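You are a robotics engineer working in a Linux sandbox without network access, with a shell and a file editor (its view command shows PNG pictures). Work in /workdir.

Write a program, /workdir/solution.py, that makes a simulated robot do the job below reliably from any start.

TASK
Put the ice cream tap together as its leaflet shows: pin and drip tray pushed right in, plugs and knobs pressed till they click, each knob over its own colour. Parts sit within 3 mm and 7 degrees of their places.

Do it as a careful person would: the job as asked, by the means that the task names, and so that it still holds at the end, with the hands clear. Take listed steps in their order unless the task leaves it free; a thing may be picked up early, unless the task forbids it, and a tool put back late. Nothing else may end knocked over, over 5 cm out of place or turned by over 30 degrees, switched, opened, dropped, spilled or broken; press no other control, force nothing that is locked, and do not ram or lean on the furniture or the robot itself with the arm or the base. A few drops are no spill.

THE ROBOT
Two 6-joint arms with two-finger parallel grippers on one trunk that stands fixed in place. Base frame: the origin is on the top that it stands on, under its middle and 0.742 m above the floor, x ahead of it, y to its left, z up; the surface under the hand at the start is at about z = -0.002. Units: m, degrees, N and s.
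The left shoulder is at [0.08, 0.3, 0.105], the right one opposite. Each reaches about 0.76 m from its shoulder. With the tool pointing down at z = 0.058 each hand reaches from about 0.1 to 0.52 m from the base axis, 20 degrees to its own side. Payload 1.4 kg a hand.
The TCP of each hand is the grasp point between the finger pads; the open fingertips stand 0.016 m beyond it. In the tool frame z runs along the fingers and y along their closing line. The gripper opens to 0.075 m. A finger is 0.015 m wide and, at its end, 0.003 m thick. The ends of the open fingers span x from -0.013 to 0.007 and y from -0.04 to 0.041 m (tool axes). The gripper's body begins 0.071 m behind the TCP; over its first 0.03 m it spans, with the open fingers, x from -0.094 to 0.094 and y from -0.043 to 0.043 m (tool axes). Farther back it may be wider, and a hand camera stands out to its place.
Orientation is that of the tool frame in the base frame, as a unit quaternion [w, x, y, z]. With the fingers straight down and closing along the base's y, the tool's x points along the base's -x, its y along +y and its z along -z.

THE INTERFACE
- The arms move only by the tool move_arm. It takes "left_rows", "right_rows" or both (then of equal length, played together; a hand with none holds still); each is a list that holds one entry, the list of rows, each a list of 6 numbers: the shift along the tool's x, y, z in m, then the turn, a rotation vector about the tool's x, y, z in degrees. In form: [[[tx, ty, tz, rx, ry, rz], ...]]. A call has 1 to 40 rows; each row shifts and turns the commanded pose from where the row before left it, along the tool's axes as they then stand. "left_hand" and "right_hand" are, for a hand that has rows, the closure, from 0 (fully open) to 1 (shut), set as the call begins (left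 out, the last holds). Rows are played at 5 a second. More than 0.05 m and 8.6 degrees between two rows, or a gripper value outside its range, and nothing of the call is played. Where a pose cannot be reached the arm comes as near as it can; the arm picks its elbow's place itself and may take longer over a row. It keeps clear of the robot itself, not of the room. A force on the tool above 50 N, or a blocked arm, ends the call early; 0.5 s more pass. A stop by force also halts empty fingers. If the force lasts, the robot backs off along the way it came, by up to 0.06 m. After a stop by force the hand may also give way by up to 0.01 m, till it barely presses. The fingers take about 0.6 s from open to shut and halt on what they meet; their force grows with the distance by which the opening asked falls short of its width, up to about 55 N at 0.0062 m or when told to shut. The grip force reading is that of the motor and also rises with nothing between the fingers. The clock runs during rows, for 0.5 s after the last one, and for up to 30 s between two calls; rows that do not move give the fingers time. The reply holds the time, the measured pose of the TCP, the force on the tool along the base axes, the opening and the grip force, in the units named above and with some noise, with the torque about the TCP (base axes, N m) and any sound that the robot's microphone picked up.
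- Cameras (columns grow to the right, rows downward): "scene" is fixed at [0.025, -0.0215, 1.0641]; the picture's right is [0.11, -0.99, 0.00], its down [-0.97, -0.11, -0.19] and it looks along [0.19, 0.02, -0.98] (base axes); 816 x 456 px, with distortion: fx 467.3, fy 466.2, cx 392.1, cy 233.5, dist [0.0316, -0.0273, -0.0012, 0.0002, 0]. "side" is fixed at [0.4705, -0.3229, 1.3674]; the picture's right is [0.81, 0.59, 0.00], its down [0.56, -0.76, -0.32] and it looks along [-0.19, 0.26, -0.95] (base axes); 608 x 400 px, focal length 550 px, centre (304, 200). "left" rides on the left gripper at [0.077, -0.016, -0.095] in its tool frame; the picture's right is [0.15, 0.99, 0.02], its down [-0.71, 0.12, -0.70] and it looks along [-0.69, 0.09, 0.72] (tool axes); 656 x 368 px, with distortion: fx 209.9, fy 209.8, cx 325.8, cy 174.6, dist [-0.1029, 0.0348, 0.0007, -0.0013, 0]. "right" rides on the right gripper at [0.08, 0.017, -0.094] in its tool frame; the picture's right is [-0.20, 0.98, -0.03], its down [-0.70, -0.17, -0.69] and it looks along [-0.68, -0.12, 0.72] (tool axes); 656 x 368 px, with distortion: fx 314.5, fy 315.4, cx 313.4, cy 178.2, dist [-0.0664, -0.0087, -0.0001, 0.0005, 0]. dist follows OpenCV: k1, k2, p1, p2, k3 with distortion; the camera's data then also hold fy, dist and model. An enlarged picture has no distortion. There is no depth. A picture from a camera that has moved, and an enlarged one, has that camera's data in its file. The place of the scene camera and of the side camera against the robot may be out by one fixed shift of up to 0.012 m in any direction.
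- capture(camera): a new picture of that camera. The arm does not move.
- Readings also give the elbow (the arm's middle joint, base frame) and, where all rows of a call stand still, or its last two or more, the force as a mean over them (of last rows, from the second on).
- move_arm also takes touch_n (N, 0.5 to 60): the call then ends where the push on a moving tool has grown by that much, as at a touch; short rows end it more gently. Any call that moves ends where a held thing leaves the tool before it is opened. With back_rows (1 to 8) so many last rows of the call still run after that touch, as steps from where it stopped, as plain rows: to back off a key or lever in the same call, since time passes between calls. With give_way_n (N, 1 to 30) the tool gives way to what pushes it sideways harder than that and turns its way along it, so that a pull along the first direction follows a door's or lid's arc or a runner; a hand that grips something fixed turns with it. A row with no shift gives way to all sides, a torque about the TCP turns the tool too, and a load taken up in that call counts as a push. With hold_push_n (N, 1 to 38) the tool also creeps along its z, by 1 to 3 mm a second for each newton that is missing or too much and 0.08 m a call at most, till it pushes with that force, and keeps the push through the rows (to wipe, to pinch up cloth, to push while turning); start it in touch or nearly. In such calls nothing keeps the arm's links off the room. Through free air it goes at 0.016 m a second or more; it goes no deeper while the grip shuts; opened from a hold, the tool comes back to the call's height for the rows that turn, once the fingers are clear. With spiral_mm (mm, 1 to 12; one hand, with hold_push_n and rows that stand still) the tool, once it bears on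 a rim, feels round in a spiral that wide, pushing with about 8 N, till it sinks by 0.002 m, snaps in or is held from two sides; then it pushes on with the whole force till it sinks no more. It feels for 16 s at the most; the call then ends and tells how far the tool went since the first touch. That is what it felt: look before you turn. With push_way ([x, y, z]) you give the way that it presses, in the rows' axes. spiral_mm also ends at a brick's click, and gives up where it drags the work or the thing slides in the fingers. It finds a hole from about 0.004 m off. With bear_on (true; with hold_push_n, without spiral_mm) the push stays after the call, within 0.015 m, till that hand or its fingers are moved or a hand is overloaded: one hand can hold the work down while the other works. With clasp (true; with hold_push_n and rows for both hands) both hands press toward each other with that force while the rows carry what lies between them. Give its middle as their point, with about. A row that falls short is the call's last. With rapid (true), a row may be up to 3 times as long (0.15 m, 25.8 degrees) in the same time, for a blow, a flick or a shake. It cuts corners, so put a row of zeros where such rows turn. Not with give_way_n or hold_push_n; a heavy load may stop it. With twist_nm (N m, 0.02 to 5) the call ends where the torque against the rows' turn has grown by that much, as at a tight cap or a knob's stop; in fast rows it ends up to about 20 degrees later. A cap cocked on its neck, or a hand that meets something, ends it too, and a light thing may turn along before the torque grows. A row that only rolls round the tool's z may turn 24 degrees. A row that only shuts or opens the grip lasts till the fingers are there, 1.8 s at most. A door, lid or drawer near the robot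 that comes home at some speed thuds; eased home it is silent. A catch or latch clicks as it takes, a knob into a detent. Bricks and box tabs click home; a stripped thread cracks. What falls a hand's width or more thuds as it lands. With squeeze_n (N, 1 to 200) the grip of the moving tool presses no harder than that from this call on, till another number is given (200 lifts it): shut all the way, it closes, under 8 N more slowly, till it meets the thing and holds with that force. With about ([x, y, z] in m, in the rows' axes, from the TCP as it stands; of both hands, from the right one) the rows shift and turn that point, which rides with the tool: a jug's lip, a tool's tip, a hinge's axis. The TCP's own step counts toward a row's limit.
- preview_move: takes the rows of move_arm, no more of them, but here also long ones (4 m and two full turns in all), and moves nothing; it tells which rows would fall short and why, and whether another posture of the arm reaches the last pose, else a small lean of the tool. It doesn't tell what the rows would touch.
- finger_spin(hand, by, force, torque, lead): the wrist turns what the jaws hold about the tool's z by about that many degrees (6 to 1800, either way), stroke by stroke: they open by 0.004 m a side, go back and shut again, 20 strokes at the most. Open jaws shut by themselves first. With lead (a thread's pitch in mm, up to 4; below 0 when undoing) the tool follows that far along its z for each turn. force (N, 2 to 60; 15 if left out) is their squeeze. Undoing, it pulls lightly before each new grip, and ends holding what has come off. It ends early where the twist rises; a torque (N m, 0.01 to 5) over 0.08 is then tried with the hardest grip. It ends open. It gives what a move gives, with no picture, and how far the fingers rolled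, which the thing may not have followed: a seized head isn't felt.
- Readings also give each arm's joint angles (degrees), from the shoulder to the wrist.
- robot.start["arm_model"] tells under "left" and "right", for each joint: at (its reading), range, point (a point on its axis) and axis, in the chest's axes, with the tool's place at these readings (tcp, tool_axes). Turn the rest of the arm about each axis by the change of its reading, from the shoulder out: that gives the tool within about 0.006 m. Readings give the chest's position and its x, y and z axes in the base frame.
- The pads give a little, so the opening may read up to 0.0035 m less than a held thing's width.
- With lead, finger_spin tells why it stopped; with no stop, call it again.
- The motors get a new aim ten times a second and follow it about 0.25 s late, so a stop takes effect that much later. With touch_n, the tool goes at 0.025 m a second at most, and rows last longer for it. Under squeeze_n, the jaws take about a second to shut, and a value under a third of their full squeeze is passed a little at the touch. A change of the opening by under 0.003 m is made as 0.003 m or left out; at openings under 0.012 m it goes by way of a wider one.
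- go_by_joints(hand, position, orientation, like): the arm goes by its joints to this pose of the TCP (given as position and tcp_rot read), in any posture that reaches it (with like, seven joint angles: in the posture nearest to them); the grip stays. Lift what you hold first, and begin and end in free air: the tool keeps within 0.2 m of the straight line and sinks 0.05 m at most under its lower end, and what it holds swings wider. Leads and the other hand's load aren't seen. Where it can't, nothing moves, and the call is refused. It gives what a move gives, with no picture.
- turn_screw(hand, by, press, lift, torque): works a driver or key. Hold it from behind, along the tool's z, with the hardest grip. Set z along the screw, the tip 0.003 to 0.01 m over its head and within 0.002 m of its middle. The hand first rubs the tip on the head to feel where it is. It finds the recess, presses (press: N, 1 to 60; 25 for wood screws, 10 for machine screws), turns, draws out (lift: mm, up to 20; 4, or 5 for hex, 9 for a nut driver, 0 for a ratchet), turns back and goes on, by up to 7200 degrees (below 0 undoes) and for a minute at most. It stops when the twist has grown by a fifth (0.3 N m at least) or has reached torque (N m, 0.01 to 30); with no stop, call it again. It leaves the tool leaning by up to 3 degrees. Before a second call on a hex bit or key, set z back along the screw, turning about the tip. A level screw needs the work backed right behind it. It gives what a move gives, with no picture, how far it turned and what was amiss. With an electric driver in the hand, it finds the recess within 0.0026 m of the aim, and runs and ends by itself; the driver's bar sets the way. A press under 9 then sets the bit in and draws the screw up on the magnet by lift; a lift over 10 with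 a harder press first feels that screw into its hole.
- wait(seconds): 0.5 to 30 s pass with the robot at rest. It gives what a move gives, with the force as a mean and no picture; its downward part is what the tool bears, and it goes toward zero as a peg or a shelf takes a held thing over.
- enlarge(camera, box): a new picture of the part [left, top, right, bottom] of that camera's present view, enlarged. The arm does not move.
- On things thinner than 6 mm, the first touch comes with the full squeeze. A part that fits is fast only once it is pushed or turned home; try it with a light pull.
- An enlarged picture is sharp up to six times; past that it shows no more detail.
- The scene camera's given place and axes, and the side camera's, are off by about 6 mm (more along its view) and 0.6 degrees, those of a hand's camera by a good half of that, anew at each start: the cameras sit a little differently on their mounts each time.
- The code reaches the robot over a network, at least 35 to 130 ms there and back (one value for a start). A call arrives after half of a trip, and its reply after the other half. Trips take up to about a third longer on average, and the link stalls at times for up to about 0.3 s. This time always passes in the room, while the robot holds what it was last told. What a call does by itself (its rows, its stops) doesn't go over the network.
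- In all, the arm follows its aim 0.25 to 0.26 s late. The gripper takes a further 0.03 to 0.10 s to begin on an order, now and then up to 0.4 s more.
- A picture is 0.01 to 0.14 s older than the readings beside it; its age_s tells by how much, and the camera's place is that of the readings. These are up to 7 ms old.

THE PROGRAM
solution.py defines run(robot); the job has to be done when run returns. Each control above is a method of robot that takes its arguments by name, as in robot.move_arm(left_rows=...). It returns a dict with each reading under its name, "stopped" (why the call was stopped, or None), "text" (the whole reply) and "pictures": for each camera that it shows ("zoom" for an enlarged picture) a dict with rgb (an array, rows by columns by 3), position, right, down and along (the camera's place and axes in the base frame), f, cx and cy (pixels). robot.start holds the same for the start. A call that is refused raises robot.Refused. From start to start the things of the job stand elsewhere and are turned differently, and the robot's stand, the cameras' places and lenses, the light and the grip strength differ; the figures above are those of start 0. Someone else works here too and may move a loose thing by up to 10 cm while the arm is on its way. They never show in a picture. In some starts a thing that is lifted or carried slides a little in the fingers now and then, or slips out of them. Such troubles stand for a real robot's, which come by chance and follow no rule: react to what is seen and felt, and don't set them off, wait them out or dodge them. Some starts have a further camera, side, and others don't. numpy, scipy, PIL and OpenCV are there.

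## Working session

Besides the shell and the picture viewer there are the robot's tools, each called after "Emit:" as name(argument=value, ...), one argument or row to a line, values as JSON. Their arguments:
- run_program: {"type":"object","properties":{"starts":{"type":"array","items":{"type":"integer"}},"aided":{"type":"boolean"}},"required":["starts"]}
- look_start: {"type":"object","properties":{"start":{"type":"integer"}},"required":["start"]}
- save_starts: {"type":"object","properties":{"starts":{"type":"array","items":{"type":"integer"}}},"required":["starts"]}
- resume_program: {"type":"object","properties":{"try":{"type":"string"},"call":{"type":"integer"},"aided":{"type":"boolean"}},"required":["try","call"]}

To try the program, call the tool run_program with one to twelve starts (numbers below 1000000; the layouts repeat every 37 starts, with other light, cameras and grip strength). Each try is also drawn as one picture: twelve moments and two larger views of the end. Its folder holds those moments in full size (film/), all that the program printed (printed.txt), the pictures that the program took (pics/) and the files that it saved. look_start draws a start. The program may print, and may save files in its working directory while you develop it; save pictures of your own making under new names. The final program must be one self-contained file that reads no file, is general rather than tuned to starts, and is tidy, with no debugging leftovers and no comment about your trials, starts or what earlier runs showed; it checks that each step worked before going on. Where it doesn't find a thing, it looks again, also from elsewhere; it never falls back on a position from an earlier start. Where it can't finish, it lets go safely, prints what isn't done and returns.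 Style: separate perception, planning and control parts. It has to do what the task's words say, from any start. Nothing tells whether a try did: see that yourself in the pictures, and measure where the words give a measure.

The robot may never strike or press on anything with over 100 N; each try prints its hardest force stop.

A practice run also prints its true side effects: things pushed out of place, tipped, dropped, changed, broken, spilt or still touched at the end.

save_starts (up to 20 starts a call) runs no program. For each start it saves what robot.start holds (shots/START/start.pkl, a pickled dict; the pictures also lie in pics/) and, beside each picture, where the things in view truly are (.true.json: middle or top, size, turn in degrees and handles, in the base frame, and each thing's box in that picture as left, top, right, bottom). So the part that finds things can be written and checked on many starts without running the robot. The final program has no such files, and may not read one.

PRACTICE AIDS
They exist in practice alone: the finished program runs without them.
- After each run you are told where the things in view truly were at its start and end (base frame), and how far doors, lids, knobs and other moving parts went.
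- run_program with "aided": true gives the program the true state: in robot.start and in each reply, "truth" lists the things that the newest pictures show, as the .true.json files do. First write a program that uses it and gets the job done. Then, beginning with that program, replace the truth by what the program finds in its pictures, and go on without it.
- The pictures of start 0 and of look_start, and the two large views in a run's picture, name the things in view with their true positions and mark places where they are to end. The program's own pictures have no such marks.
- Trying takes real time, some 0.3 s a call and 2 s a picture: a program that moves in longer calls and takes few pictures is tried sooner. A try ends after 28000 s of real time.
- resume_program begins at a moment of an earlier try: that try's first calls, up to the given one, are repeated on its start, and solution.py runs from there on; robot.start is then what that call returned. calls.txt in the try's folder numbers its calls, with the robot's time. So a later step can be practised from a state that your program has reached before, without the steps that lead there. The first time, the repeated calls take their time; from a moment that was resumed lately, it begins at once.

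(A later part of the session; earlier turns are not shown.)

```bash
cd /workdir && cat src/b_shapes.py src/d_fit.py
```

```text
from a_geometry import *

# ======================================================================================
# Shapes. They are drawn in millimetres. `edges` gives points on the edges that an eye may
# see, the edges' directions, the way out of the shape there, and a code for each point.
# ======================================================================================

HIDDEN, OUTLINE, CREASE = 0, 1, 2


def spaced(start, end, step):
    count = max(1, round(abs(end - start) / step))
    return start + (end - start) * (np.arange(count) + 0.5) / count


def ring(angles):
    return np.stack([np.cos(angles), np.sin(angles), 0 * angles], -1)


def join_edges(pieces):
    rows = [[np.broadcast_to(v, p[0].shape) for v in p[:3]] + [np.broadcast_to(p[3], len(p[0]))]
            for p in pieces]
    return [np.concatenate(column) for column in zip(*rows)]


def skin_of(shapes):
    """Points on all edges of these shapes."""
    return np.concatenate([shape.edges(np.array([900.0, 700, 30]), 5)[0] for shape in shapes])


class Shape:
    """A solid shape also has `entry`, which tells how far along each ray it begins."""
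    colour, solid = None, True


class Convex(Shape):
    """What lies behind a set of planes."""

    def __init__(self, normals, offsets, colour):
        self.normals, self.offsets, self.colour = np.array(normals, float), np.array(offsets, float), colour

    def entry(self, eye, rays):
        slope = rays @ self.normals.T
        slope = np.where(np.abs(slope) < 1e-9, 1e-9, slope)
        reach = (self.offsets - self.normals @ eye) / slope
        first = np.where(slope < 0, reach, -np.inf).max(1)
        last = np.where(slope > 0, reach, np.inf).min(1)
        return np.where((first < last) & (last > 0), first, np.inf)


class Box(Convex):
    def __init__(self, low, high, colour, rounding=0.0, creases=True):
        self.low, self.high = np.array(low, float), np.array(high, float)
        self.rounding, self.creases = rounding, creases
        inset = 0.3 * rounding + 0.05
        super().__init__(np.vstack([-np.eye(3), np.eye(3)]), np.r_[-self.low, self.high] - inset, colour)

    def edges(self, eye, step):
        pieces, axes = [], np.eye(3)
        low, high = self.low + self.rounding, self.high - self.rounding
        for k, side_a, side_b in itertools.product(range(3), (-1, 1), (-1, 1)):
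            a, b = side_a * axes[(k + 1) % 3], side_b * axes[(k + 2) % 3]
            core = np.where(a + b > 0, high, low) * (1 - axes[k])
            to_a, to_b = (eye - core) @ a - self.rounding, (eye - core) @ b - self.rounding
            if to_a * to_b < 0:
                out, code = unit(a * abs(to_b) + b * abs(to_a)), OUTLINE
            else:
                out, code = unit(a + b), CREASE if to_a > 0 and self.creases else HIDDEN
            along = spaced(low[k], high[k], step)[:, None] * axes[k]
            pieces.append((core + self.rounding * out + along, axes[k], out, code))
        return join_edges(pieces)


class Prism(Convex):
    """The body between two polygons whose corners match and whose sides are parallel."""

    def __init__(self, first, second, colour, ends=(True, True)):
        self.corners, self.ends = np.array([first, second], float), ends
        a, b = self.corners
        normals = unit(np.vstack([np.cross(np.roll(a, -1, 0) - a, b - a)]
                                 + [np.cross(c[1] - c[0], c[2] - c[1]) for c in self.corners]))
        anchors = np.vstack([a, a[0], b[0]])
        normals *= np.sign(((anchors - self.corners.mean((0, 1))) * normals).sum(1))[:, None]
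        super().__init__(normals, (anchors * normals).sum(1) - 0.05, colour)

    def edges(self, eye, step):
        (a, b), count = self.corners, self.corners.shape[1]
        facing = self.normals @ eye > self.offsets
        lines = [(a[i], b[i], (i - 1) % count, i) for i in range(count)]
        lines += [(c[i], c[(i + 1) % count], i, count + k)
                  for k, c in enumerate(self.corners) if self.ends[k] for i in range(count)]
        return join_edges([(p + spaced(0, 1, step / norm(q - p))[:, None] * (q - p), unit(q - p),
                            unit(self.normals[i] + self.normals[j]), OUTLINE if facing[i] != facing[j] else HIDDEN)
                           for p, q, i, j in lines])


class Round(Shape):
    """A body of revolution about z, from its profile of (height, radius), bottom to top."""

    def __init__(self, profile, colour, creases=False):
        self.profile, self.colour, self.creases = np.array(profile, float), colour, creases

    def edges(self, eye, step):
        outline = np.vstack([[self.profile[0, 0], 0], self.profile, [self.profile[-1, 0], 0]])
        runs = unit(np.diff(outline, axis=0))
        pieces = []
        for i, (z, radius) in enumerate(self.profile):
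            radial = ring(spaced(0, 2 * math.pi, step / max(radius, 1)))
            points = radial * radius + z * EZ
            below, above = (radial * run[0] - run[1] * EZ for run in runs[i:i + 2])
            seen = ((below * (eye - points)).sum(1) > 0) * 1 + ((above * (eye - points)).sum(1) > 0)
            convex = runs[i, 1] * runs[i + 1, 0] - runs[i, 0] * runs[i + 1, 1] > 0
            code = np.where(convex & (seen == 1), OUTLINE,
                            np.where(convex & (seen == 2) & self.creases, CREASE, HIDDEN))
            pieces.append((points, np.cross(EZ, radial), unit(below + above), code))
        for (z0, r0), (z1, r1), run in zip(self.profile, self.profile[1:], runs[1:]):
            if z1 - z0 < 1.6:
                continue
            cosine = (r0 + run[1] / run[0] * (eye[2] - z0)) / (math.hypot(eye[0], eye[1]) + 1e-9)
            share = spaced(0, 1, step / (z1 - z0))[:, None]
            for side in (-1, 1):
                radial = level(heading(eye) + side * math.acos(np.clip(cosine, -1, 1)))
                points = radial * (r0 + share * (r1 - r0)) + EZ * (z0 + share * (z1 - z0))
                pieces.append((points, radial * run[1] + run[0] * EZ, radial * run[0] - run[1] * EZ,
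                               OUTLINE if abs(cosine) < 1 else HIDDEN))
        return join_edges(pieces)

    def entry(self, eye, rays):
        low, high = self.profile[:-1], self.profile[1:]
        solid = high[:, 0] - low[:, 0] > 0.3
        (z0, r0), (z1, r1) = (low[solid] + [0.05, -0.1]).T, (high[solid] - [0.05, 0.1]).T
        flare = (r1 - r0) / (z1 - z0)
        drop = np.where(np.abs(rays[:, 2:]) < 1e-9, 1e-9, rays[:, 2:])
        at_eye = r0 + flare * (eye[2] - z0)
        a = (rays[:, :2] ** 2).sum(1, keepdims=True) - (flare * drop) ** 2 + 1e-12
        b = (rays[:, :2] @ eye[:2])[:, None] - at_eye * flare * drop
        c = eye[:2] @ eye[:2] - at_eye ** 2
        square = b * b - a * c
        found = []
        for side, cap in ((-1, z0), (1, z1)):
            wall = (-b + side * np.sqrt(np.maximum(square, 0))) / a
            height = eye[2] + wall * drop
            found.append(np.where((square > 0) & (height > z0) & (height < z1) & (wall > 0), wall, np.inf))
            end = (cap - eye[2]) / drop
            found.append(np.where((a * end ** 2 + 2 * b * end + c < 0) & (end > 0), end, np.inf))
        return np.min(found, axis=(0, 2))


class Mouth(Shape):
    """The rim of a hole, with or without a chamfer."""
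    solid = False

    def __init__(self, centre, axis, radius, colour, chamfer=0.0, depth=0.0):
        self.centre, self.axis = np.array(centre, float), np.array(axis, float)
        self.radius, self.colour, self.chamfer, self.depth = radius, colour, chamfer, depth

    def edges(self, eye, step):
        across = np.roll(self.axis, 1)
        radial = ring(spaced(0, 2 * math.pi, 0.6 * step / self.radius)) @ [across, np.cross(self.axis, across), self.axis]
        inner = self.centre + radial * self.radius - self.axis * self.depth
        lip = self.centre + radial * (self.radius + self.chamfer)
        open_view = ((self.axis * self.chamfer - radial * self.depth) * (eye - lip)).sum(1) >= 0
        code = OUTLINE if unit(eye - self.centre) @ self.axis > 0.25 else HIDDEN
        return join_edges([(np.where(open_view[:, None], inner, lip), np.cross(self.axis, radial), radial, code)])


class Patch(Shape):
    """A printed rectangle, from its middle and its two half sides."""
    solid = False

    def __init__(self, centre, half_a, half_b, colour):
        self.centre, self.halves, self.colour = np.array(centre, float), np.array([half_a, half_b], float), colour

    def edges(self, eye, step):
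        code = OUTLINE if unit(eye - self.centre) @ unit(np.cross(*self.halves)) > 0.2 else HIDDEN
        return join_edges([(self.centre + side * out + spaced(-1, 1, step / norm(along))[:, None] * along,
                            unit(along), unit(side * out), code)
                           for along, out in (self.halves, self.halves[::-1]) for side in (-1, 1)])
from b_shapes import *

# ======================================================================================
# Perception: pictures, colours, and fitting shapes to the edges in pictures
# ======================================================================================

# For each colour: its hue and the leeway of that (degrees), its least and greatest strength.
TINTS = {'blue': (236, 20, 0.35, 9), 'orange': (63, 10, 0.7, 9), 'berry': (5, 14, 0.32, 1.0),
         'vanilla': (76, 12, 0.2, 0.55), 'cocoa': (40, 14, 0.22, 0.72)}


def tint_of(rgb):
    """Two numbers for a colour that do not depend on its brightness: red to green, yellow to blue."""
    logs = np.log(np.maximum(rgb, 0) + 8.0)
    return np.stack([logs[..., 0] - logs[..., 1], (logs[..., 0] + logs[..., 1]) / 2 - logs[..., 2]], -1)


def ramp(value, start, end):
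    return np.clip((value - start) / (end - start), 0, 1)


def likeness(rgb, colour):
    """From 0 to 1: how much these colours look like the named one."""
    hue, leeway, least, most = TINTS[colour]
    tint = tint_of(rgb)
    strength = np.linalg.norm(tint, axis=-1)
    off = np.abs(wrap(np.arctan2(tint[..., 1], tint[..., 0]) - hue * DEG)) / DEG
    return ramp(off, 1.8 * leeway, leeway) * ramp(strength, 0.45 * least, least) * ramp(strength, 1.25 * most, most)


def sample(image, pixels):
    flat = np.asarray(pixels, np.float32).reshape(-1, 2)
    padded = np.resize(flat, (math.ceil(max(len(flat), 1) / 512), 512, 2))
    values = cv2.remap(image, padded, None, cv2.INTER_LINEAR, borderMode=cv2.BORDER_REPLICATE)
    return values.reshape((-1,) + image.shape[2:])[:len(flat)].reshape(np.shape(pixels)[:-1] + image.shape[2:])


class Node:
    """Something rigid whose pose is sought. The columns of `spread` are the twists, along its own
    axes, by which the pose may be off (one standard deviation each)."""

    def __init__(self, frame, spread=None, shapes=(), scale=1.0, scale_spread=0.0, parent=None, traced=True):
        self.start, self.start_scale = frame, scale
        self.shapes, self.parent, self.traced = shapes, parent, traced
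        spread = np.zeros((6, 0)) if spread is None or not len(spread) else np.asarray(spread, float)
        spread = np.diag(spread)[:, spread > 0] if spread.ndim == 1 else spread
        self.spread = np.vstack([spread, np.zeros(spread.shape[1])])
        if scale_spread:
            self.spread = np.column_stack([self.spread, np.eye(7)[6] * scale_spread])
        self.state = np.zeros(self.spread.shape[1])
        self.covariance = self.spread @ self.spread.T
        self.support, self.points, self.shaded = 0.0, 0, False

    @property
    def local(self):
        return self.start @ small_motion(self.spread @ self.state)

    @property
    def frame(self):
        return self.local if self.parent is None else self.parent.frame @ self.local

    @property
    def scale(self):
        return self.start_scale * (1 + self.spread[6] @ self.state)

    def lineage(self):
        return [self] + (self.parent.lineage() if self.parent else [])

    def pull(self, points, gradients, own):
        """How readings with these gradients at these points change with the state."""
        frame = self.frame
        offsets, gradients = (points - frame[:3, 3]) @ frame[:3, :3], gradients @ frame[:3, :3]
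        growth = (offsets * gradients).sum(1, keepdims=True) * own
        return np.hstack([gradients, np.cross(offsets, gradients), growth]) @ self.spread


class View:
    """A picture without distortion, with the colour cast taken out."""

    def __init__(self, picture, white, camera):
        self.rgb = np.asarray(picture['rgb'], np.float32) / np.asarray(white, np.float32)
        self.focal, self.centre = float(picture['f']), np.array([picture['cx'], picture['cy']]) - 0.5
        self.size = np.array(self.rgb.shape[1::-1])
        self.camera, self.gripper = camera, []

    def project(self, points):
        local = apply(inverse(self.camera.frame), points)
        return local[..., :2] / np.maximum(local[..., 2:], 1e-3) * self.focal + self.centre

    def rays(self, pixels):
        flat = (np.asarray(pixels, float) - self.centre) / self.focal
        return unit(np.concatenate([flat, np.ones(flat.shape[:-1] + (1,))], -1)) @ self.camera.frame[:3, :3].T

    def on_level(self, pixels, height):
        eye, rays = self.camera.frame[:3, 3], self.rays(pixels)
        return eye + rays * (height - eye[2]) / np.minimum(rays[..., 2:], -1e-3)

    def shows(self, pixels, border=3):
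        return ((pixels > border) & (pixels < self.size - 1 - border)).all(-1)


@functools.lru_cache(maxsize=64)
def ball_around(shapes):
    points = skin_of(shapes)
    centre = (points.min(0) + points.max(0)) / 2
    return centre, np.linalg.norm(points - centre, axis=1).max() + 4


def first_hit(nodes, eye, rays):
    """The multiple of each ray at which it first meets a shape."""
    nearest = np.full(len(rays), np.inf)
    for node in nodes:
        back, size = inverse(node.frame), node.scale * MM
        own_eye, own_rays = apply(back, eye) / size, rays @ back[:3, :3].T / size
        centre, radius = ball_around(tuple(node.shapes))
        near = np.flatnonzero((np.cross(unit(own_rays), centre - own_eye) ** 2).sum(1) < radius ** 2)
        if len(near):
            own_rays = own_rays[near]
            nearest[near] = np.min([nearest[near]] + [s.entry(own_eye, own_rays) for s in node.shapes if s.solid], 0)
    return nearest


class Trace:
    """The edges of one node as one view should show them, and the steps of colour found near them."""

    def __init__(self, view, node, nodes, reach, spacing=7):
        self.view, self.node = view, node
        frame, size, eye = node.frame, node.scale * MM, view.camera.frame[:3, 3]
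        own_eye = apply(inverse(frame), eye) / size
        self.step = float(np.clip(spacing * norm(own_eye) / view.focal, 1.0, 4.0))
        self.own_eye = own_eye
        self.solid = np.array([isinstance(shape, (Round, Prism)) and shape.colour is not None for shape in node.shapes])
        found = [shape.edges(own_eye, self.step) for shape in node.shapes]
        owner = np.concatenate([np.full(len(edges[0]), i) for i, edges in enumerate(found)])
        points, along, out, code = (np.concatenate(column) for column in zip(*found))
        world = apply(frame, points * size)
        keep = np.flatnonzero((code != HIDDEN) & view.shows(view.project(world), 4))
        rays = world[keep] - eye
        sunk = np.array([6.0 if isinstance(shape, Mouth) else 1.0 for shape in node.shapes])[owner[keep]]
        keep = keep[first_hit(nodes + view.gripper, eye, rays) > 1 - sunk * MM / np.linalg.norm(rays, axis=1)]
        self.index, self.points, self.owner, self.code = keep, points[keep], owner[keep], code[keep]
        world = world[keep]
        self.pixels = view.project(world)
        self.tangent = unit(view.project(world + 1e-4 * along[keep] @ frame[:3, :3].T) - self.pixels)
        normal = self.tangent[:, ::-1] * [1, -1]
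        outward = view.project(world + 1e-4 * out[keep] @ frame[:3, :3].T) - self.pixels
        self.normal = normal * np.where((normal * outward).sum(1) < 0, -1, 1)[:, None]
        beside = first_hit([node], eye, view.rays(self.pixels + 2.5 * self.normal))
        self.code = np.where(np.isfinite(beside) & self.solid[self.owner], CREASE, self.code)
        self.per_metre = view.focal / np.maximum((world - eye) @ view.camera.frame[:3, 2], 0.02)
        self.fit = np.zeros(len(keep))
        if len(keep) and reach:
            self.search(int(np.clip(reach * np.median(self.per_metre), 4, 70)))

    def search(self, reach, kept=4):
        steps = np.arange(-reach - 4, reach + 5)
        line = self.pixels[:, None] + steps[:, None] * self.normal[:, None]
        colours = np.mean([sample(self.view.rgb, line + k * self.tangent[:, None]) for k in (-2, -1, 0, 1, 2)], 0)
        shade = colours[:, 4:-4].mean(2) + 30
        slope = np.linalg.norm(colours[:, 2:] - colours[:, :-2], axis=2)[:, 2:-2]
        before, middle, after = slope[:, :-2], slope[:, 1:-1], slope[:, 2:]
        inside = (colours[:, :-8] + colours[:, 1:-7] + colours[:, 2:-6]) / 3
        outside = (colours[:, 8:] + colours[:, 7:-1] + colours[:, 6:-2]) / 3
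        contrast = middle / shade
        merit = ((middle >= before) & (middle > after)) * ramp(contrast, 0.02, 0.05) * contrast / (contrast + 0.06)
        merit *= self.view.shows(line[:, 4:-4], 2)
        for i in np.unique(self.owner):
            rows = (self.owner == i) & (self.code == OUTLINE)
            merit[rows] *= self.plausible(self.node.shapes[i].colour, inside[rows], outside[rows])
        offset = steps[4:-4] + np.clip(0.5 * (after - before) / (2 * middle - before - after + 1e-6), -0.5, 0.5)
        best = np.argsort(-merit * np.exp(-0.5 * (offset / reach) ** 2), axis=1)[:, :kept]
        self.offsets, self.merits = np.take_along_axis(offset, best, 1), np.take_along_axis(merit, best, 1)

    def plausible(self, colour, inside, outside):
        if colour in TINTS:
            in_shade = 0.6 * self.node.shaded * ramp(inside.mean(-1) / (outside.mean(-1) + 5), 0.45, 0.25)
            return np.maximum(ramp(likeness(inside, colour) - 0.8 * likeness(outside, colour), 0.1, 0.6), in_shade)
        if colour == 'black':
            return ramp((inside.mean(-1) + 5) / (outside.mean(-1) + 5), 0.9, 0.55)
        if colour == 'shade':
            return 1.0 * (inside.mean(-1) < outside.mean(-1))
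        return 1.0

    def measure(self, width):
        """Points, gradients, misses in pixels and weights, with steps trusted within `width` (m)."""
        camera = self.view.camera.frame
        world = apply(self.node.frame, self.points * self.node.scale * MM)
        pixels = self.view.project(world)
        misses = self.offsets - ((pixels - self.pixels) * self.normal).sum(1, keepdims=True)
        width = np.maximum(width * self.per_metre, 0.8)
        trust = self.merits / (1 + (misses / width[:, None]) ** 2 / 2) ** 2
        best = trust.argmax(1)[:, None]
        miss, self.fit = np.take_along_axis(misses, best, 1)[:, 0], np.take_along_axis(trust, best, 1)[:, 0]
        depthwise = -((pixels - self.view.centre) * self.normal).sum(1) / self.view.focal
        gradients = np.column_stack([self.normal, depthwise]) @ camera[:3, :3].T * self.per_metre[:, None]
        return world, gradients, miss, self.fit * np.where(self.code == CREASE, 0.25, 1) / (2.5 * width) ** 2


def fit(views, nodes, reach, fine=0.25 * MM):
    """Moves nodes and cameras, each within its spread, till the shapes' edges lie on edges in the
    pictures. `reach` is how far off they may be at first. Sets each node's support (0 to 1)."""
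    free = []
    for node in list(nodes) + [view.camera for view in views]:
        free += [n for n in node.lineage() if len(n.state) and n not in free]
    ends = np.cumsum([0] + [len(n.state) for n in free])
    span = {node: slice(a, b) for node, a, b in zip(free, ends, ends[1:])}
    width, traces, normal = max(reach / 2, fine), [], np.eye(ends[-1])
    for _ in range(2 + max(0, round(math.log(width / fine, 2.5)))):
        traces = [Trace(view, node, nodes, 3 * width) for view in views for node in nodes if node.traced]
        traces = [trace for trace in traces if len(trace.points)]
        for share in (1.0, 1.0, 0.7, 0.5):
            normal, target = np.eye(ends[-1]), -np.concatenate([n.state for n in free] + [[]])
            for trace in traces:
                world, gradients, miss, weight = trace.measure(max(width * share, fine))
                rows = np.zeros((len(miss), ends[-1]))
                for sign, chain in ((1, trace.node.lineage()), (-1, trace.view.camera.lineage())):
                    for node in chain:
                        if node in span:
                            rows[:, span[node]] += sign * node.pull(world, gradients, node is trace.node and sign > 0)
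                normal += (rows.T * weight) @ rows
                target += (rows.T * weight) @ miss
            change = np.linalg.solve(normal, target)
            for node in free:
                node.state = node.state + change[span[node]]
        width = max(width / 2.5, fine)
    covariance = np.linalg.inv(normal)
    for node in free:
        node.covariance = node.spread @ covariance[span[node], span[node]] @ node.spread.T
    for node in nodes:
        fits = np.concatenate([t.fit[t.code == OUTLINE] for t in traces if t.node is node] + [[]])
        node.points, node.support = len(fits), float(fits.sum() / (len(fits) + 3))
    return traces


class Matcher:
    """Slides the edges of a node over a coarse copy of a picture, to find it from far off."""

    def __init__(self, view, point, radius, extent, grain):
        self.view, eye = view, view.camera.frame
        self.depth = max((point - eye[:3, 3]) @ eye[:3, 2], 0.03)
        self.step = max(grain * view.focal / self.depth, 0.7)
        self.reach = int(radius * view.focal / self.depth / self.step) + 1
        self.half = self.reach + int(min(extent * view.focal / self.depth, view.size.max()) / self.step) + 2
        self.middle = view.project(point)
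        grid = np.moveaxis(np.mgrid[-self.half:self.half + 1, -self.half:self.half + 1], 0, -1)[..., ::-1]
        pixels = self.middle + self.step * grid
        self.rgb = sample(cv2.GaussianBlur(view.rgb, (0, 0), 0.5 * self.step), pixels)
        self.inside, self.maps = view.shows(pixels, 1), {}

    def responses(self, colour):
        """For sixteen outward directions, how much each pixel looks like such an edge of this colour."""
        if colour not in self.maps:
            image = likeness(self.rgb, colour) if colour in TINTS else -np.log(self.rgb.mean(2) + 25)
            slope = -np.dstack([cv2.Sobel(image.astype(np.float32), -1, 1 - k, k) for k in (0, 1)]) / 8
            size = np.linalg.norm(slope, axis=2) + 1e-9
            signed = colour in TINTS or colour in ('black', 'shade')
            strength = self.inside * size ** 2 / (size ** 2 + (0.08 if signed else 0.025) ** 2)
            cosines = np.moveaxis(slope / size[..., None] @ ring(np.arange(16) * math.pi / 8)[:, :2].T, -1, 0)
            maps = (np.maximum(cosines, 0) if signed else cosines) ** 8 * strength
            self.maps[colour] = [cv2.GaussianBlur(cv2.dilate(m.astype(np.float32), np.ones((2, 2))), (3, 3), 0.7)
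                                 for m in maps]
        return self.maps[colour]

    def best(self, traced, nodes):
        """The best score (0 to 1) of the traced nodes, and the shift that gives it."""
        total, count = np.zeros((2 * self.reach + 1,) * 2, np.float32), 3.0
        for node in traced:
            trace = Trace(self.view, node, nodes, 0, spacing=2.5 * self.step)
            cells = np.round((trace.pixels - self.middle) / self.step + 0.5).astype(int) + self.half - self.reach
            bins = np.round(np.arctan2(trace.normal[:, 1], trace.normal[:, 0]) * 8 / math.pi).astype(int) % 16
            for (u, v), k, owner, code in zip(cells, bins, trace.owner, trace.code):
                if min(u, v) >= 0 and max(u, v) <= 2 * (self.half - self.reach):
                    colour, weight = (node.shapes[owner].colour, 1.0) if code == OUTLINE else (None, 0.5)
                    total += weight * self.responses(colour)[k][v:v + len(total), u:u + len(total)]
                    count += weight
        v, u = np.unravel_index(total.argmax(), total.shape)
        move = np.array([u - self.reach, v - self.reach, 0]) * self.step * self.depth / self.view.focal
        return float(total[v, u] / count), self.view.camera.frame[:3, :3] @ move
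```

```bash
cd /workdir && cat src/e_calibration.py src/f_table.py; cat tmp/p.py
```

```text
from c_models import *
from d_fit import *

# ======================================================================================
# Perception: where the hands and their cameras truly are, learnt from pictures of the tap
# ======================================================================================


def camera_pose(picture):
    u, _, v = np.linalg.svd(np.array([picture['right'], picture['down'], picture['along']], float).T)
    return pose(u @ v, picture['position'])


class Arm:
    """What an arm reads, and how its true pose differs from that."""

    # The errors: joint offsets, joint play that fades as the arm moves on, sag under the arm's own
    # weight, the twist of the arm's foot, and the twist of the camera on its bracket.
    OFFSET, PLAY, SAG, FOOT, BRACKET = (slice(k, k + 6) for k in range(0, 30, 6))
    SPREAD = np.concatenate([np.array([1.5, 1.5, 1.5, 3, 3, 4]) * DEG, np.array([1, 1, 1, 2, 2, 2]) * 0.08 * DEG,
                             np.array([0.01, 0.2, 0.2, 0.6, 0.6, 0.6]) * DEG,
                             [3 * MM] * 3, [0.7 * DEG] * 3, [4 * MM] * 3, [0.4 * DEG] * 3])
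    LINK_WEIGHTS = np.array([0, 10, 9, 4.5, 4, 7])

    def __init__(self, hand, start):
        self.hand, self.lens = hand, start['pictures'][hand]
        self.mirror = np.ones(6) if hand == 'left' else np.array([-1.0, 1, 1, 1, -1, -1])
        self.kinematics = Kinematics(start['arm_model'][hand], np.array(start['chest position']))
        self.errors, self.white, self.held = np.zeros(len(self.SPREAD)), np.ones(3), None
        self.note(start)
        self.bracket = inverse(self.read) @ camera_pose(self.lens)

    def note(self, reply):
        w, x, y, z = reply[self.hand + '_tcp_rot']
        tool = pose(Rotation.from_quat([x, y, z, w]).as_matrix(), reply[self.hand + '_position'])
        self.q = self.kinematics.posture(reply[self.hand + '_joint angles'], tool)
        self.read = self.kinematics.forward(self.q)
        assert norm((tool - self.read)[:3, 3]) < 0.002, (tool, self.read)  # DEV
        self.width = reply[self.hand + '_width']
        self.force = np.array(reply[self.hand + '_force'])

    def bend(self, q, errors):
        """True joint angles less the read ones."""
        tool, points, axes = self.kinematics.chain(q)
        centres = (points + np.concatenate([points[..., 1:, :], tool[..., None, :3, 3]], -2)) / 2
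        moments = np.flip(np.cumsum(np.flip(centres * self.LINK_WEIGHTS[:, None], -2), -2), -2)
        levers = moments - points * np.cumsum(self.LINK_WEIGHTS[::-1])[::-1, None]
        torques = levers[..., 0] * axes[..., 1] - levers[..., 1] * axes[..., 0]
        return errors[self.OFFSET] + errors[self.PLAY] + errors[self.SAG] * torques

    def foot(self, errors):
        return shift(self.kinematics.base) @ small_motion(errors[self.FOOT]) @ shift(-self.kinematics.base)

    def tool_at(self, q, errors=None):
        errors = self.errors if errors is None else errors
        return self.foot(errors) @ self.kinematics.forward(q + self.bend(q, errors))

    def mount(self, errors=None):
        return self.bracket @ small_motion((self.errors if errors is None else errors)[self.BRACKET])

    def joints_for(self, tools, rounds=2):
        """The joint readings at which the tool truly has these poses, and the room left to a limit."""
        tools = inverse(self.foot(self.errors)) @ tools
        q, room = self.kinematics.solve(tools, self.bend(np.array([0, 0.3, 0, 1, 0, 0]), self.errors))
        for _ in range(rounds):
            q, room = self.kinematics.solve(tools, self.bend(q, self.errors))
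        return q, room

    @property
    def tool(self):
        return self.tool_at(self.q)


class Calibration:
    """One estimate, with its covariance, of the tap's place, turn and size and of both arms' errors."""

    NOISE = np.diag([0.15 * MM] * 3 + [0.04 * DEG] * 3) ** 2

    def __init__(self, arms):
        count = len(Arm.SPREAD)
        self.span = {arm: slice(5 + i * count, 5 + (i + 1) * count) for i, arm in enumerate(arms)}
        self.state = np.concatenate([[0, 0, 0, 0, 1.0]] + [arm.errors for arm in arms])
        self.covariance = np.diag(np.concatenate([[1, 1, 0.01, 3, 0.05]] + [Arm.SPREAD] * len(arms)) ** 2)
        for arm in arms:
            arm.errors = self.state[self.span[arm]]

    @property
    def tap(self):
        return pose(rot_about(2, self.state[3]), self.state[:3])

    @property
    def scale(self):
        return float(self.state[4])

    def indices(self, arm, which):
        return np.arange(len(self.state))[self.span[arm]][which]

    def set_bracket(self, arm, camera):
        at = self.indices(arm, Arm.BRACKET)
        self.state[at] = twist_between(arm.bracket, camera.frame)
        self.covariance[np.ix_(at, at)] = camera.covariance[:6, :6] + 9 * self.NOISE

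    def travelled(self, arm, angle):
        at, kept = self.indices(arm, Arm.PLAY), math.exp(-angle / 0.8)
        self.state[at] *= kept
        self.covariance[at] *= kept
        self.covariance[:, at] *= kept
        self.covariance[at, at] += (1 - kept ** 2) * Arm.SPREAD[Arm.PLAY] ** 2

    def loosen_tap(self, distance):
        self.covariance[[0, 1, 3], [0, 1, 3]] += np.array([distance, distance, distance / 0.1]) ** 2

    def miss(self, state, sighting):
        """The twist from where a camera was seen to be, against the tap, to where a state puts it."""
        arm, q, seen, _ = sighting
        errors = state[self.span[arm]]
        camera = inverse(pose(rot_about(2, state[3]), state[:3])) @ arm.tool_at(q, errors) @ arm.mount(errors)
        camera[:3, 3] /= state[4]
        return twist_between(seen, camera)

    def slip(self, sighting):
        """How far a sighting puts a corner of the tap from where it is thought to be."""
        seen, top = sighting[2], corners((FRONT, -90, TOP), (-FRONT, 90, TOP)) * MM
        change = seen @ small_motion(self.miss(self.state, sighting)) @ inverse(seen)
        return np.linalg.norm((apply(change, top) - top)[:, :2], axis=1).max()

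    def absorb(self, sightings, rounds=2):
        """Takes in sightings: arm, joint readings, camera pose against a tap of usual size, its covariance."""
        state, prior = self.state.copy(), np.linalg.inv(self.covariance)
        normal = prior
        for turn in range(rounds):
            normal, target = prior.copy(), prior @ (self.state - state)
            for sighting in sightings:
                miss, slopes = self.miss(state, sighting), np.zeros((6, len(state)))
                for k in np.r_[:5, self.span[sighting[0]]]:
                    slopes[:, k] = (self.miss(state + 1e-6 * (np.arange(len(state)) == k), sighting) - miss) / 1e-6
                stale = norm(sighting[1] - sighting[0].q) > 3 * DEG
                weight = np.linalg.inv(sighting[3] + self.NOISE * (20 if stale else 1))
                if turn >= rounds / 2:
                    weight /= 1 + miss @ weight @ miss / 30
                normal += slopes.T @ weight @ slopes
                target -= slopes.T @ weight @ miss
            state += np.linalg.solve(normal, target)
        self.state[:], self.covariance = state, np.linalg.inv(normal)


class HandView(View):
    """A picture from a hand's camera, with that hand's fingers where they then were."""

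    def __init__(self, arm, picture):
        super().__init__(picture, arm.white, None)
        self.arm, self.width = arm, arm.width
        self.q = arm.kinematics.solve(camera_pose(picture) @ inverse(arm.bracket))[0]
        self.anchor()

    def anchor(self, play=0.0, frame=None):
        """Puts the camera where the arm's model has it, free to be off by about `play` (m)."""
        mount = self.arm.mount()
        self.camera = Node(self.arm.tool_at(self.q) @ mount if frame is None else frame, [play] * 3 + [5 * play] * 3)
        self.tool = Node(inverse(mount), shapes=PALM, parent=self.camera, traced=False)
        self.gripper = [self.tool] + [Node(shift(EY * side * self.width / 2), shapes=shapes, parent=self.tool,
                                           traced=False) for side, shapes in FINGERS.items()]

    def sighting(self, tap):
        seen = inverse(tap.frame) @ self.camera.frame
        seen[:3, 3] /= tap.scale
        return self.arm, self.q, seen, self.camera.covariance[:6, :6]


def colour_cast(views):
    """The colour that these views give to what is grey, which most of a room is."""
    colours = np.concatenate([view.rgb[::6, ::6].reshape(-1, 3) for view in views])
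    colours = colours[(colours.mean(1) > np.median(colours) * 0.7) & (colours.max(1) < 250)]
    return np.median(colours / colours.mean(1, keepdims=True), 0)


def find_bracket(arm, views):
    """The camera's pose on the tool, from the fingers as views with different backgrounds show them."""
    camera = Node(arm.bracket, Arm.SPREAD[Arm.BRACKET])
    plain = copy.copy(views[0])
    plain.camera, plain.rgb = camera, sum(view.rgb for view in views) / len(views)
    fingers = [Node(shift(EY * side * plain.width / 2), shapes=shapes) for side, shapes in FINGERS.items()]
    fit([plain], fingers, 10 * MM)
    return camera


def dark_discs(view, height):
    """Place and radius of the dark, round patches in a view, taken to lie at that height."""
    grey, found = view.rgb.mean(2), []
    bright = cv2.blur(cv2.dilate(grey, np.ones((61, 61))), (31, 31))
    for outline in cv2.findContours((grey < 0.42 * bright).astype(np.uint8), cv2.RETR_LIST, cv2.CHAIN_APPROX_NONE)[0]:
        if len(outline) >= 12:
            flat = (view.on_level(outline[:, 0], height)[:, :2] / MM).astype(np.float32)
            (x, y), radius = cv2.minEnclosingCircle(flat)
            if 4 < radius < 20 and cv2.contourArea(flat) > 0.5 * math.pi * radius ** 2:
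                found.append((x * MM + 1j * y * MM, radius * MM))
    return np.array([f[0] for f in found], complex), np.array([f[1] for f in found])


def spot_tap(view, table, scale):
    """The tap's rough pose from the pattern of its five holes in one view, or None."""
    height = table + TOP * scale * MM
    places, radii = dark_discs(view, height)
    holes, best = (HOLES[:, 0] + 1j * HOLES[:, 1]) * scale * MM, None
    for (i, j), (a, b) in itertools.product(itertools.permutations(range(len(places)), 2), ((0, 2), (0, 4), (2, 3))):
        turn = (places[j] - places[i]) / (holes[b] - holes[a])
        if not 0.75 < abs(turn) < 1.3:
            continue
        origin = places[i] - turn * holes[a]
        misses = np.hypot(np.abs((origin + turn * holes)[:, None] - places),
                          1.5 * (HOLES[:, 2:] * scale * MM * abs(turn) - radii)).min(1) / (6 * MM)
        score = np.minimum(misses, 1.5).sum()
        if (misses < 1).sum() >= 4 and (best is None or score < best[0]):
            best = score, origin, turn
    if best is None:
        return None
    _, origin, turn = best
    eye = view.camera.frame[:3, 3]
    top = eye + (np.array([origin.real, origin.imag, height]) - eye) / abs(turn)
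    return pose(rot_about(2, np.angle(turn)), top - EZ * TOP * scale * MM)
from e_calibration import *

# ======================================================================================
# Perception: a map of the table, and the parts on it
# ======================================================================================

CELL, MAP_CORNER, MAP_SHAPE = 2.5 * MM, np.array([-0.2, -0.9]), (420, 720)
LEAFLET_WIDTH, LEAFLET_HEIGHT = 0.43, 0.28


def cell_of(points):
    cells = np.clip(np.round((points[..., :2] - MAP_CORNER) / CELL).astype(int), 0, np.array(MAP_SHAPE) - 1)
    return cells[..., 0], cells[..., 1]


def place_of(cells, height):
    flat = MAP_CORNER + CELL * np.asarray(cells, float)
    return np.concatenate([flat, np.full(flat.shape[:-1] + (1,), height)], -1)


def disc(radius):
    steps = np.arange(-int(radius), int(radius) + 1)
    return (np.hypot(steps[:, None], steps) <= radius).astype(np.uint8)


def footprint(points, margin=0.0):
    mask = np.zeros(MAP_SHAPE, np.uint8)
    hull = cv2.convexHull(np.round((points[:, 1::-1] - MAP_CORNER[::-1]) / CELL * 16).astype(np.int32))
    cv2.fillConvexPoly(mask, hull, 1, shift=4)
    return cv2.dilate(mask, disc(margin / CELL)) > 0


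def from_above(view, image, height):
    """An image with the view's outline, laid on the map at that height."""
    back, zoom = inverse(view.camera.frame), np.array(image.shape[1::-1]) / view.size
    lens = np.diag([*(view.focal * zoom), 1])
    lens[:2, 2] = (view.centre + 0.5) * zoom - 0.5
    plane = np.column_stack([back[:3, 1] * CELL, back[:3, 0] * CELL, apply(back, [*MAP_CORNER, height])])
    return cv2.warpPerspective(image, lens @ plane, MAP_SHAPE[::-1], flags=cv2.WARP_INVERSE_MAP | cv2.INTER_NEAREST)


class Part:
    """A part of the tap: on the table, in a hand or in its seat."""

    def __init__(self, kind, frame, rest=0, support=1.0):
        self.kind, self.frame, self.rest, self.support = kind, frame, rest, support
        self.seat, self.in_hand = None, None

    def node(self, scale, spread=None):
        return Node(self.frame, spread, self.kind.shapes, scale, traced=spread is not None)

    def skin(self, scale):
        return apply(self.frame, self.kind.skin * scale * MM)

    def middle(self, scale):
        return apply(self.frame, self.kind.middle * scale * MM)


def find_boards(points, table, facing):
    """The boards (leaflets) that lean back about that way: the lower and upper corners of each."""
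    boards = []
    headings, slopes = np.meshgrid(facing + np.arange(-15, 16, 1.0) * DEG, np.arange(56, 76, 2.5) * DEG)
    normals = (ring(headings) - EZ / np.tan(slopes)[..., None]).reshape(-1, 3)
    points = points - table * EZ
    for _ in range(7):
        high = points[points[:, 2] > 0.02]
        votes = np.array([np.bincount(np.clip(high @ n / 0.004, 0, 249).astype(int), minlength=250) for n in normals])
        votes[:, [0, -1]] = 0
        best, offset = np.unravel_index(ndimage.uniform_filter1d(votes * 1.0, 3).argmax(), votes.shape)
        back, slope, offset = level(headings.flat[best]), math.tan(slopes.flat[best]), (offset + 0.5) * 0.004
        along, behind = np.cross(EZ, back), points @ normals[best] - offset
        strips = np.round(points @ along / 0.005).astype(int) + 300
        counts = np.bincount(strips[(np.abs(behind) < 0.008) & (points[:, 2] > 0.035)], minlength=600)
        runs, _ = ndimage.label(ndimage.binary_closing(ndimage.binary_opening(counts >= 5, [1] * 2), [1] * 10))
        run = np.flatnonzero(runs == np.bincount(runs, counts * (runs > 0)).argmax())
        within = (strips >= run[0] - 3) & (strips <= run[-1] + 3)
        on_it = points[within & (np.abs(behind) < 0.008), 2]
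        if runs.any() and (on_it > 0.06).sum() > 60 and ((on_it > 0.02) & (on_it < 0.06)).sum() > 60 and len(run) > 24:
            ends = (run[[0, -1]] + [-301, -299]) * 0.005
            far = int(ends.sum() > 0)
            ends[far] += (2 * far - 1) * max(LEAFLET_WIDTH - np.ptp(ends), 0)
            boards.append(np.array([[back * (offset + z / slope) + along * end + EZ * (table + z) for end in ends]
                                    for z in (0, LEAFLET_HEIGHT)]))
            points = points[~within | (behind < -0.02)]
        else:
            points = points[~within | (np.abs(behind) > 0.008)]
    return boards


class Overview:
    """What a set of views says about each place on the table."""

    def __init__(self, views, tap, table):
        self.views, self.table, self.blockers = views, table, [tap]
        self.small = [cv2.resize(view.rgb, None, fx=0.5, fy=0.5, interpolation=cv2.INTER_AREA) for view in views]
        self.clear = [self.unblocked(view, small) for view, small in zip(views, self.small)]
        self.agreement, self.surface = self.sweep()
        cells = np.argwhere((self.agreement > 0.22) & ~footprint(apply(tap.frame, skin_of(tap.shapes) * MM), 0.03))
        cloud = place_of(cells, table) + EZ * self.surface[tuple(cells.T)][:, None]
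        self.boards = find_boards(cloud, table, heading(tap.frame[:3, 0]))
        for board in self.boards:
            face = np.vstack([board[0], board[1, ::-1]]) / MM
            self.blockers.append(Node(np.eye(4), shapes=[Prism(face, face - 5 * EZ, None)], traced=False))
        self.clear = [self.unblocked(view, small) for view, small in zip(views, self.small)]
        self.plain = [self.plain_grey(small) * clear for small, clear in zip(self.small, self.clear)]
        self.seen, votes = self.count(self.clear, 0), self.count(self.plain, 0)
        bare = ndimage.binary_opening((votes >= 1) & (votes >= 0.26 * self.seen), disc(1.5))
        labels, _ = ndimage.label(bare)
        self.bare = bare & (np.bincount(labels.ravel())[labels] * CELL ** 2 > 0.07 ** 2)

    def unblocked(self, view, small):
        coarse = np.moveaxis(np.mgrid[2:view.size[1]:4, 2:view.size[0]:4], 0, -1)[..., ::-1]
        rays = view.rays(coarse).reshape(-1, 3)
        clear = np.isinf(first_hit(view.gripper + self.blockers, view.camera.frame[:3, 3], rays)) & (rays[:, 2] < -0.3)
        return cv2.erode(cv2.resize(clear.reshape(coarse.shape[:2]).astype(np.uint8), small.shape[1::-1]), disc(3.2))

    @staticmethod
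    def plain_grey(small):
        smooth, grey = cv2.GaussianBlur(small, (0, 0), 0.6), small.mean(2)
        slope = np.hypot(*(cv2.Sobel(np.log(smooth + 20), -1, k, 1 - k) for k in (0, 1))).max(2) / 8
        plain = (slope < 0.028) & (np.linalg.norm(tint_of(smooth), axis=2) < 0.15) & (grey > 0.4 * np.percentile(grey, 70))
        return cv2.morphologyEx(plain.astype(np.uint8), cv2.MORPH_OPEN, disc(3.2))

    def count(self, images, height):
        return sum(from_above(view, image, self.table + height) for view, image in zip(self.views, images))

    def sweep(self):
        """For each place, how well the views' fine detail agrees at the best height, and that height."""
        details = []
        for small, clear in zip(self.small, self.clear):
            logs = np.log(small + 30)
            detail = cv2.GaussianBlur(logs, (0, 0), 0.7) - cv2.GaussianBlur(logs, (0, 0), 2.25)
            detail /= np.sqrt(cv2.GaussianBlur((detail ** 2).sum(2), (0, 0), 2.5) + 0.03 ** 2)[..., None]
            details.append(np.dstack([detail * clear[..., None], clear]).astype(np.float32))
        best, surface = np.zeros((2,) + MAP_SHAPE, np.float32)
        for height in np.arange(0, 0.22, 0.004):
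            total, squares = np.zeros((2,) + MAP_SHAPE + (4,), np.float32)
            for view, detail in zip(self.views, details):
                laid = from_above(view, detail, self.table + height)
                total += laid
                cv2.accumulateSquare(laid, squares)
            pairs = total * total - squares
            score = cv2.blur(cv2.transform(pairs, np.float32([[1, 1, 1, 0]])) / (pairs[..., 3] + 6), (7, 7))
            surface[score > best] = height
            best = np.maximum(best, score)
        return best, surface

    def hull(self, tables):
        """For each place, the height of the lowest line of sight over it to one of these pixels."""
        heights = np.full(MAP_SHAPE, 0.12, np.float32)
        for height in np.arange(0.115, 0, -0.005):
            heights[self.count(tables, height) >= 1] = height
        return heights

    def heights(self, explained):
        """How high the things may be that are not explained: each no higher than the lowest line of
        sight over it to bare table. Shadows and tape hide no more table than they cover, and are left
        out. Also gives the places that are not bare."""
        onto_bare = [self.bare[cell_of(view.on_level(np.moveaxis(np.indices(clear.shape), 0, -1)[..., ::-1] * 2 + 0.5,
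                                                     self.table))] * clear for view, clear in zip(self.views, self.clear)]
        heights = self.hull([cv2.dilate(plain * bare, disc(1)) for plain, bare in zip(self.plain, onto_bare)])
        clutter = ndimage.binary_opening(~self.bare & ~explained & (self.seen >= 2), disc(2.3))
        breadth = cv2.dilate(ndimage.distance_transform_edt(clutter).astype(np.float32) * CELL, disc(10))
        relief = cv2.dilate(cv2.blur((heights - self.hull(onto_bare)) * clutter, (5, 5)), disc(10))
        self.relief = relief  # DEV
        heights = np.minimum(heights, 3.5 * breadth - 0.015) * ((relief > 0.007) | (breadth > 0.028))
        heights = np.maximum(heights, self.surface * (self.agreement > 0.4))
        heights = cv2.medianBlur((heights * clutter * (heights > 0.021)).astype(np.float32), 5)
        for board in self.boards:
            cells = np.argwhere(footprint(board.reshape(4, 3), 5 * MM))
            rise = (board[1, 0] - board[0, 0]) * [1, 1, 0]
            heights[tuple(cells.T)] = 0.02 + LEAFLET_HEIGHT * (place_of(cells, 0) - board[0, 0]) @ rise / (rise @ rise)
        return heights, ~(self.bare | explained)

    @staticmethod
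    def glitter(small):
        logs = np.log(small.mean(2) + 20)
        detail = cv2.blur(np.abs(logs - cv2.GaussianBlur(logs, (0, 0), 2)), (5, 5))
        return ramp(detail, 0.015, 0.06) * ramp(np.linalg.norm(tint_of(small), axis=2), 0.3, 0.15)

    def share(self, test, heights):
        """The share of views in which each place passes a test, at each of these heights."""
        images = [(test(small) * clear).astype(np.float32) for small, clear in zip(self.small, self.clear)]
        return np.array([self.count(images, z) / (self.count(self.clear, z) + 0.7) for z in heights])

    def leads(self, kind, taken):
        """Places outside those taken where a part of this kind may lie, the likeliest first."""
        if kind.colour in TINTS:
            share = self.share(lambda small: likeness(small, kind.colour), [0.012])[0]
        elif kind.colour == 'black':
            share = self.share(lambda small: ramp(small.max(2) / np.percentile(small, 70), 0.6, 0.4), [0.01])[0]
        else:
            shares = self.share(self.glitter, [0.008, 0.02, 0.035, 0.05])
            share = shares.min(0) + 0.3 * shares[:2].min(0)
        share = (share * ~taken).astype(np.float32)
        inner, outer = {TRAY: (20, 70), LEVER: (3, 20)}.get(kind, (5, 25))
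        peak = cv2.GaussianBlur(share, (0, 0), inner * MM / CELL) - cv2.GaussianBlur(share, (0, 0), outer * MM / CELL)
        near_bare = ndimage.distance_transform_edt(~self.bare) * CELL < outer * MM + 0.015
        cells = np.argwhere((peak == cv2.dilate(peak, disc(7))) & (peak > 0.12) & near_bare & ~taken)
        return place_of(cells[np.argsort(-peak[tuple(cells.T)])], self.table)


def resting_spread(frame, slide, turn, sink=1.0 * MM, tilt=0.5 * DEG):
    """The spread of a part that may slide and turn on the table."""
    return np.kron(np.eye(2), frame[:3, :3].T) @ np.diag([slide, slide, sink, tilt, tilt, turn])


def open_views(views, point, radius, blockers):
    """The views that show most of a ball, the sharpest first."""
    points, rated = point + np.vstack([ring(np.arange(8) * math.pi / 4), 0 * EZ]) * radius, []
    for view in views:
        eye = view.camera.frame[:3, 3]
        shown = view.shows(view.project(points)) & (first_hit(view.gripper + blockers, eye, points - eye) > 1)
        if shown.mean() > 0.6:
            rated.append((shown.mean() ** 3 * view.focal / norm(point - eye), view))
    return [view for _, view in sorted(rated, key=lambda pair: -pair[0])]


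def match_part(kind, views, place, radius, scale, blockers, rests):
    """The part of this kind that best explains the views near a place on the table."""
    middle = kind.resting(0, place, 0, scale) @ shift(kind.middle * scale * MM)
    radius, reach = (radius + 0.025, 10 * MM) if kind is TRAY else (radius, 3 * MM)
    matchers = [Matcher(view, middle[:3, 3], radius, 1.3 * kind.radius * MM, 1.2 * MM) for view in views]
    guesses = []
    for rest in rests:
        for yaw in kind.yaws(rest, min(15 * DEG, 6 / kind.radius)):
            node = Node(kind.resting(rest, place, yaw, scale), shapes=kind.shapes, scale=scale)
            found = [matcher.best([node], [node] + blockers) for matcher in matchers]
            guesses.append((sum(score for score, _ in found), rest, node.frame, found))
    best = None
    for _, rest, frame, found in sorted(guesses, key=lambda guess: -guess[0])[:4]:
        centre = apply(frame, kind.middle * scale * MM)
        view, (_, move) = max(zip(views, found), key=lambda pair: pair[1][0])
        frame = shift(view.on_level(view.project(centre + move), centre[2]) - centre) @ frame
        part = refine_part(Part(kind, frame, rest), views, scale, blockers, reach)
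        if best is None or part.support > best.support:
            best = part
    return best


def refine_part(part, views, scale, blockers, reach):
    node = part.node(scale, resting_spread(part.frame, 10 * MM, 20 * DEG))
    for view in views:
        view.anchor(0.8 * MM if len(views) > 1 else 0.0)
    fit(views, [node] + blockers, reach, 0.4 * MM)
    for view in views:
        view.anchor()
    return Part(part.kind, node.frame, part.rest, node.support)


def find_parts(overview, kind, wanted, scale, taken, rests):
    """Parts of a kind outside the places that are taken, the surest first."""
    found, tried = [], taken.copy()
    for place in overview.leads(kind, taken)[:wanted + 17]:
        views = open_views(overview.views, place + 0.012 * EZ, min(kind.radius, 40) * MM, overview.blockers)[:3]
        if len(views) >= 2 and not tried[cell_of(place)]:
            part = match_part(kind, views, place, (12 + 0.15 * kind.radius) * MM, scale, overview.blockers, rests)
            if part.support > 0.3 and tried[cell_of(apply(part.frame, kind.cover * scale * MM))].mean() < 0.2:
                found.append(part)
                tried |= footprint(part.skin(scale), 4 * MM)
        if sum(part.support > 0.5 for part in found) >= wanted:
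            break
    return sorted(found, key=lambda part: -part.support)
import sys;sys.path.insert(0,'/workdir/dev')
from sol import *
import sol
for f in ('2/dbg/0321','7/dbg/0332','9/dbg/0275'):
    job=undump(f'runs/015_start{f}_ck.pkl');w=job.world;t0=time.time()
    t=plan_transfers(w,[s for s in job.steps[1] if not s.part],2.5)[0];print(t.cost,t.arm.hand,t.width,t.margin,time.time()-t0)
for f in ('0/dbg/0682','5/dbg/0579'):
    job=undump(f'runs/015_start{f}_ck.pkl');w=job.world;t0=time.time()
    t=plan_transfers(w,leaflet_steps(w.flavours)[3],2.5)[0];print(t.cost,t.arm.hand,t.grasp[:3],t.stopover,time.time()-t0)
sol.log=lambda *a:None
for d in ((.06,-.05,.2),(-.03,.09,-.4)):
    w,views=undump('runs/015_start2/dbg/0671_survey.pkl');s=w.calibration.state;s0=s[:5].copy();b=w.calibration.tap;s[[0,1,3]]+=d;w.carry_with_tap(b);t0=time.time()
    print(w.track_tap(views[:18],.006),w.find_tap(views[:18]),w.track_tap(views[18:],.006),(s[:5]-s0)*1000,time.time()-t0)
```

View /workdir/start0/pics/000_scene.png

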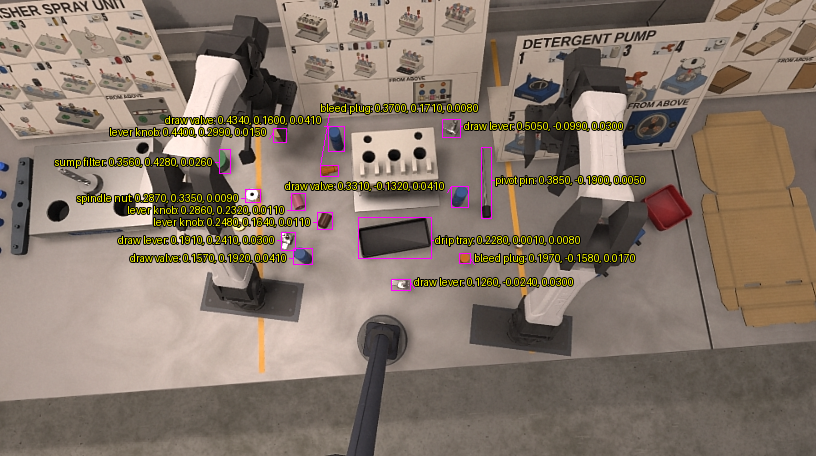

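```bash
cd /workdir && ls tmp pics runs | head -120; ls start0/pics
```

```text
pics:

runs:
002_start0
003_start0
004_start0
005_start0
006_start0
006_start1
006_start2
007_start0
007_start7
008_start0
008_start1
008_start14
008_start16
008_start17
008_start19
008_start2
008_start3
008_start5
008_start7
008_start8
008_start9
009_start0
010_start0
010_start1
010_start5
010_start7
011_start0
012_start0
012_start5
012_start7
013_start0
013_start2
013_start5
013_start7
014_start0
015_start0
015_start2
015_start5
015_start7
015_start9

tmp:
a.py
col.py
e.py
fb.pkl
fb.py
fc.py
ff.py
fp.py
fr.py
j.py
k.py
k2.py
ks.py
l.py
lp.py
m.png
m1.png
mk.py
o1.txt
o2.txt
ov0.png
ov1.png
ov2.png
ov3.png
ov4.png
p.py
parts0.pkl
parts1.pkl
parts14.pkl
parts16.pkl
parts17.pkl
parts19.pkl
parts2.pkl
parts3.pkl
parts5.pkl
parts7.pkl
parts8.pkl
parts9.pkl
pl.py
pl2.py
rect.py
sc.py
sc2.py
sv0.pkl
sv1.pkl
sv14.pkl
sv16.pkl
sv17.pkl
sv19.pkl
sv2.pkl
sv3.pkl
sv5.pkl
sv7.pkl
sv8.pkl
sv9.pkl
sw.py
sw2.py
v.py
000_left.json
000_left.png
000_right.json
000_right.png
000_scene.json
000_scene.png
000_side.json
000_side.png
```

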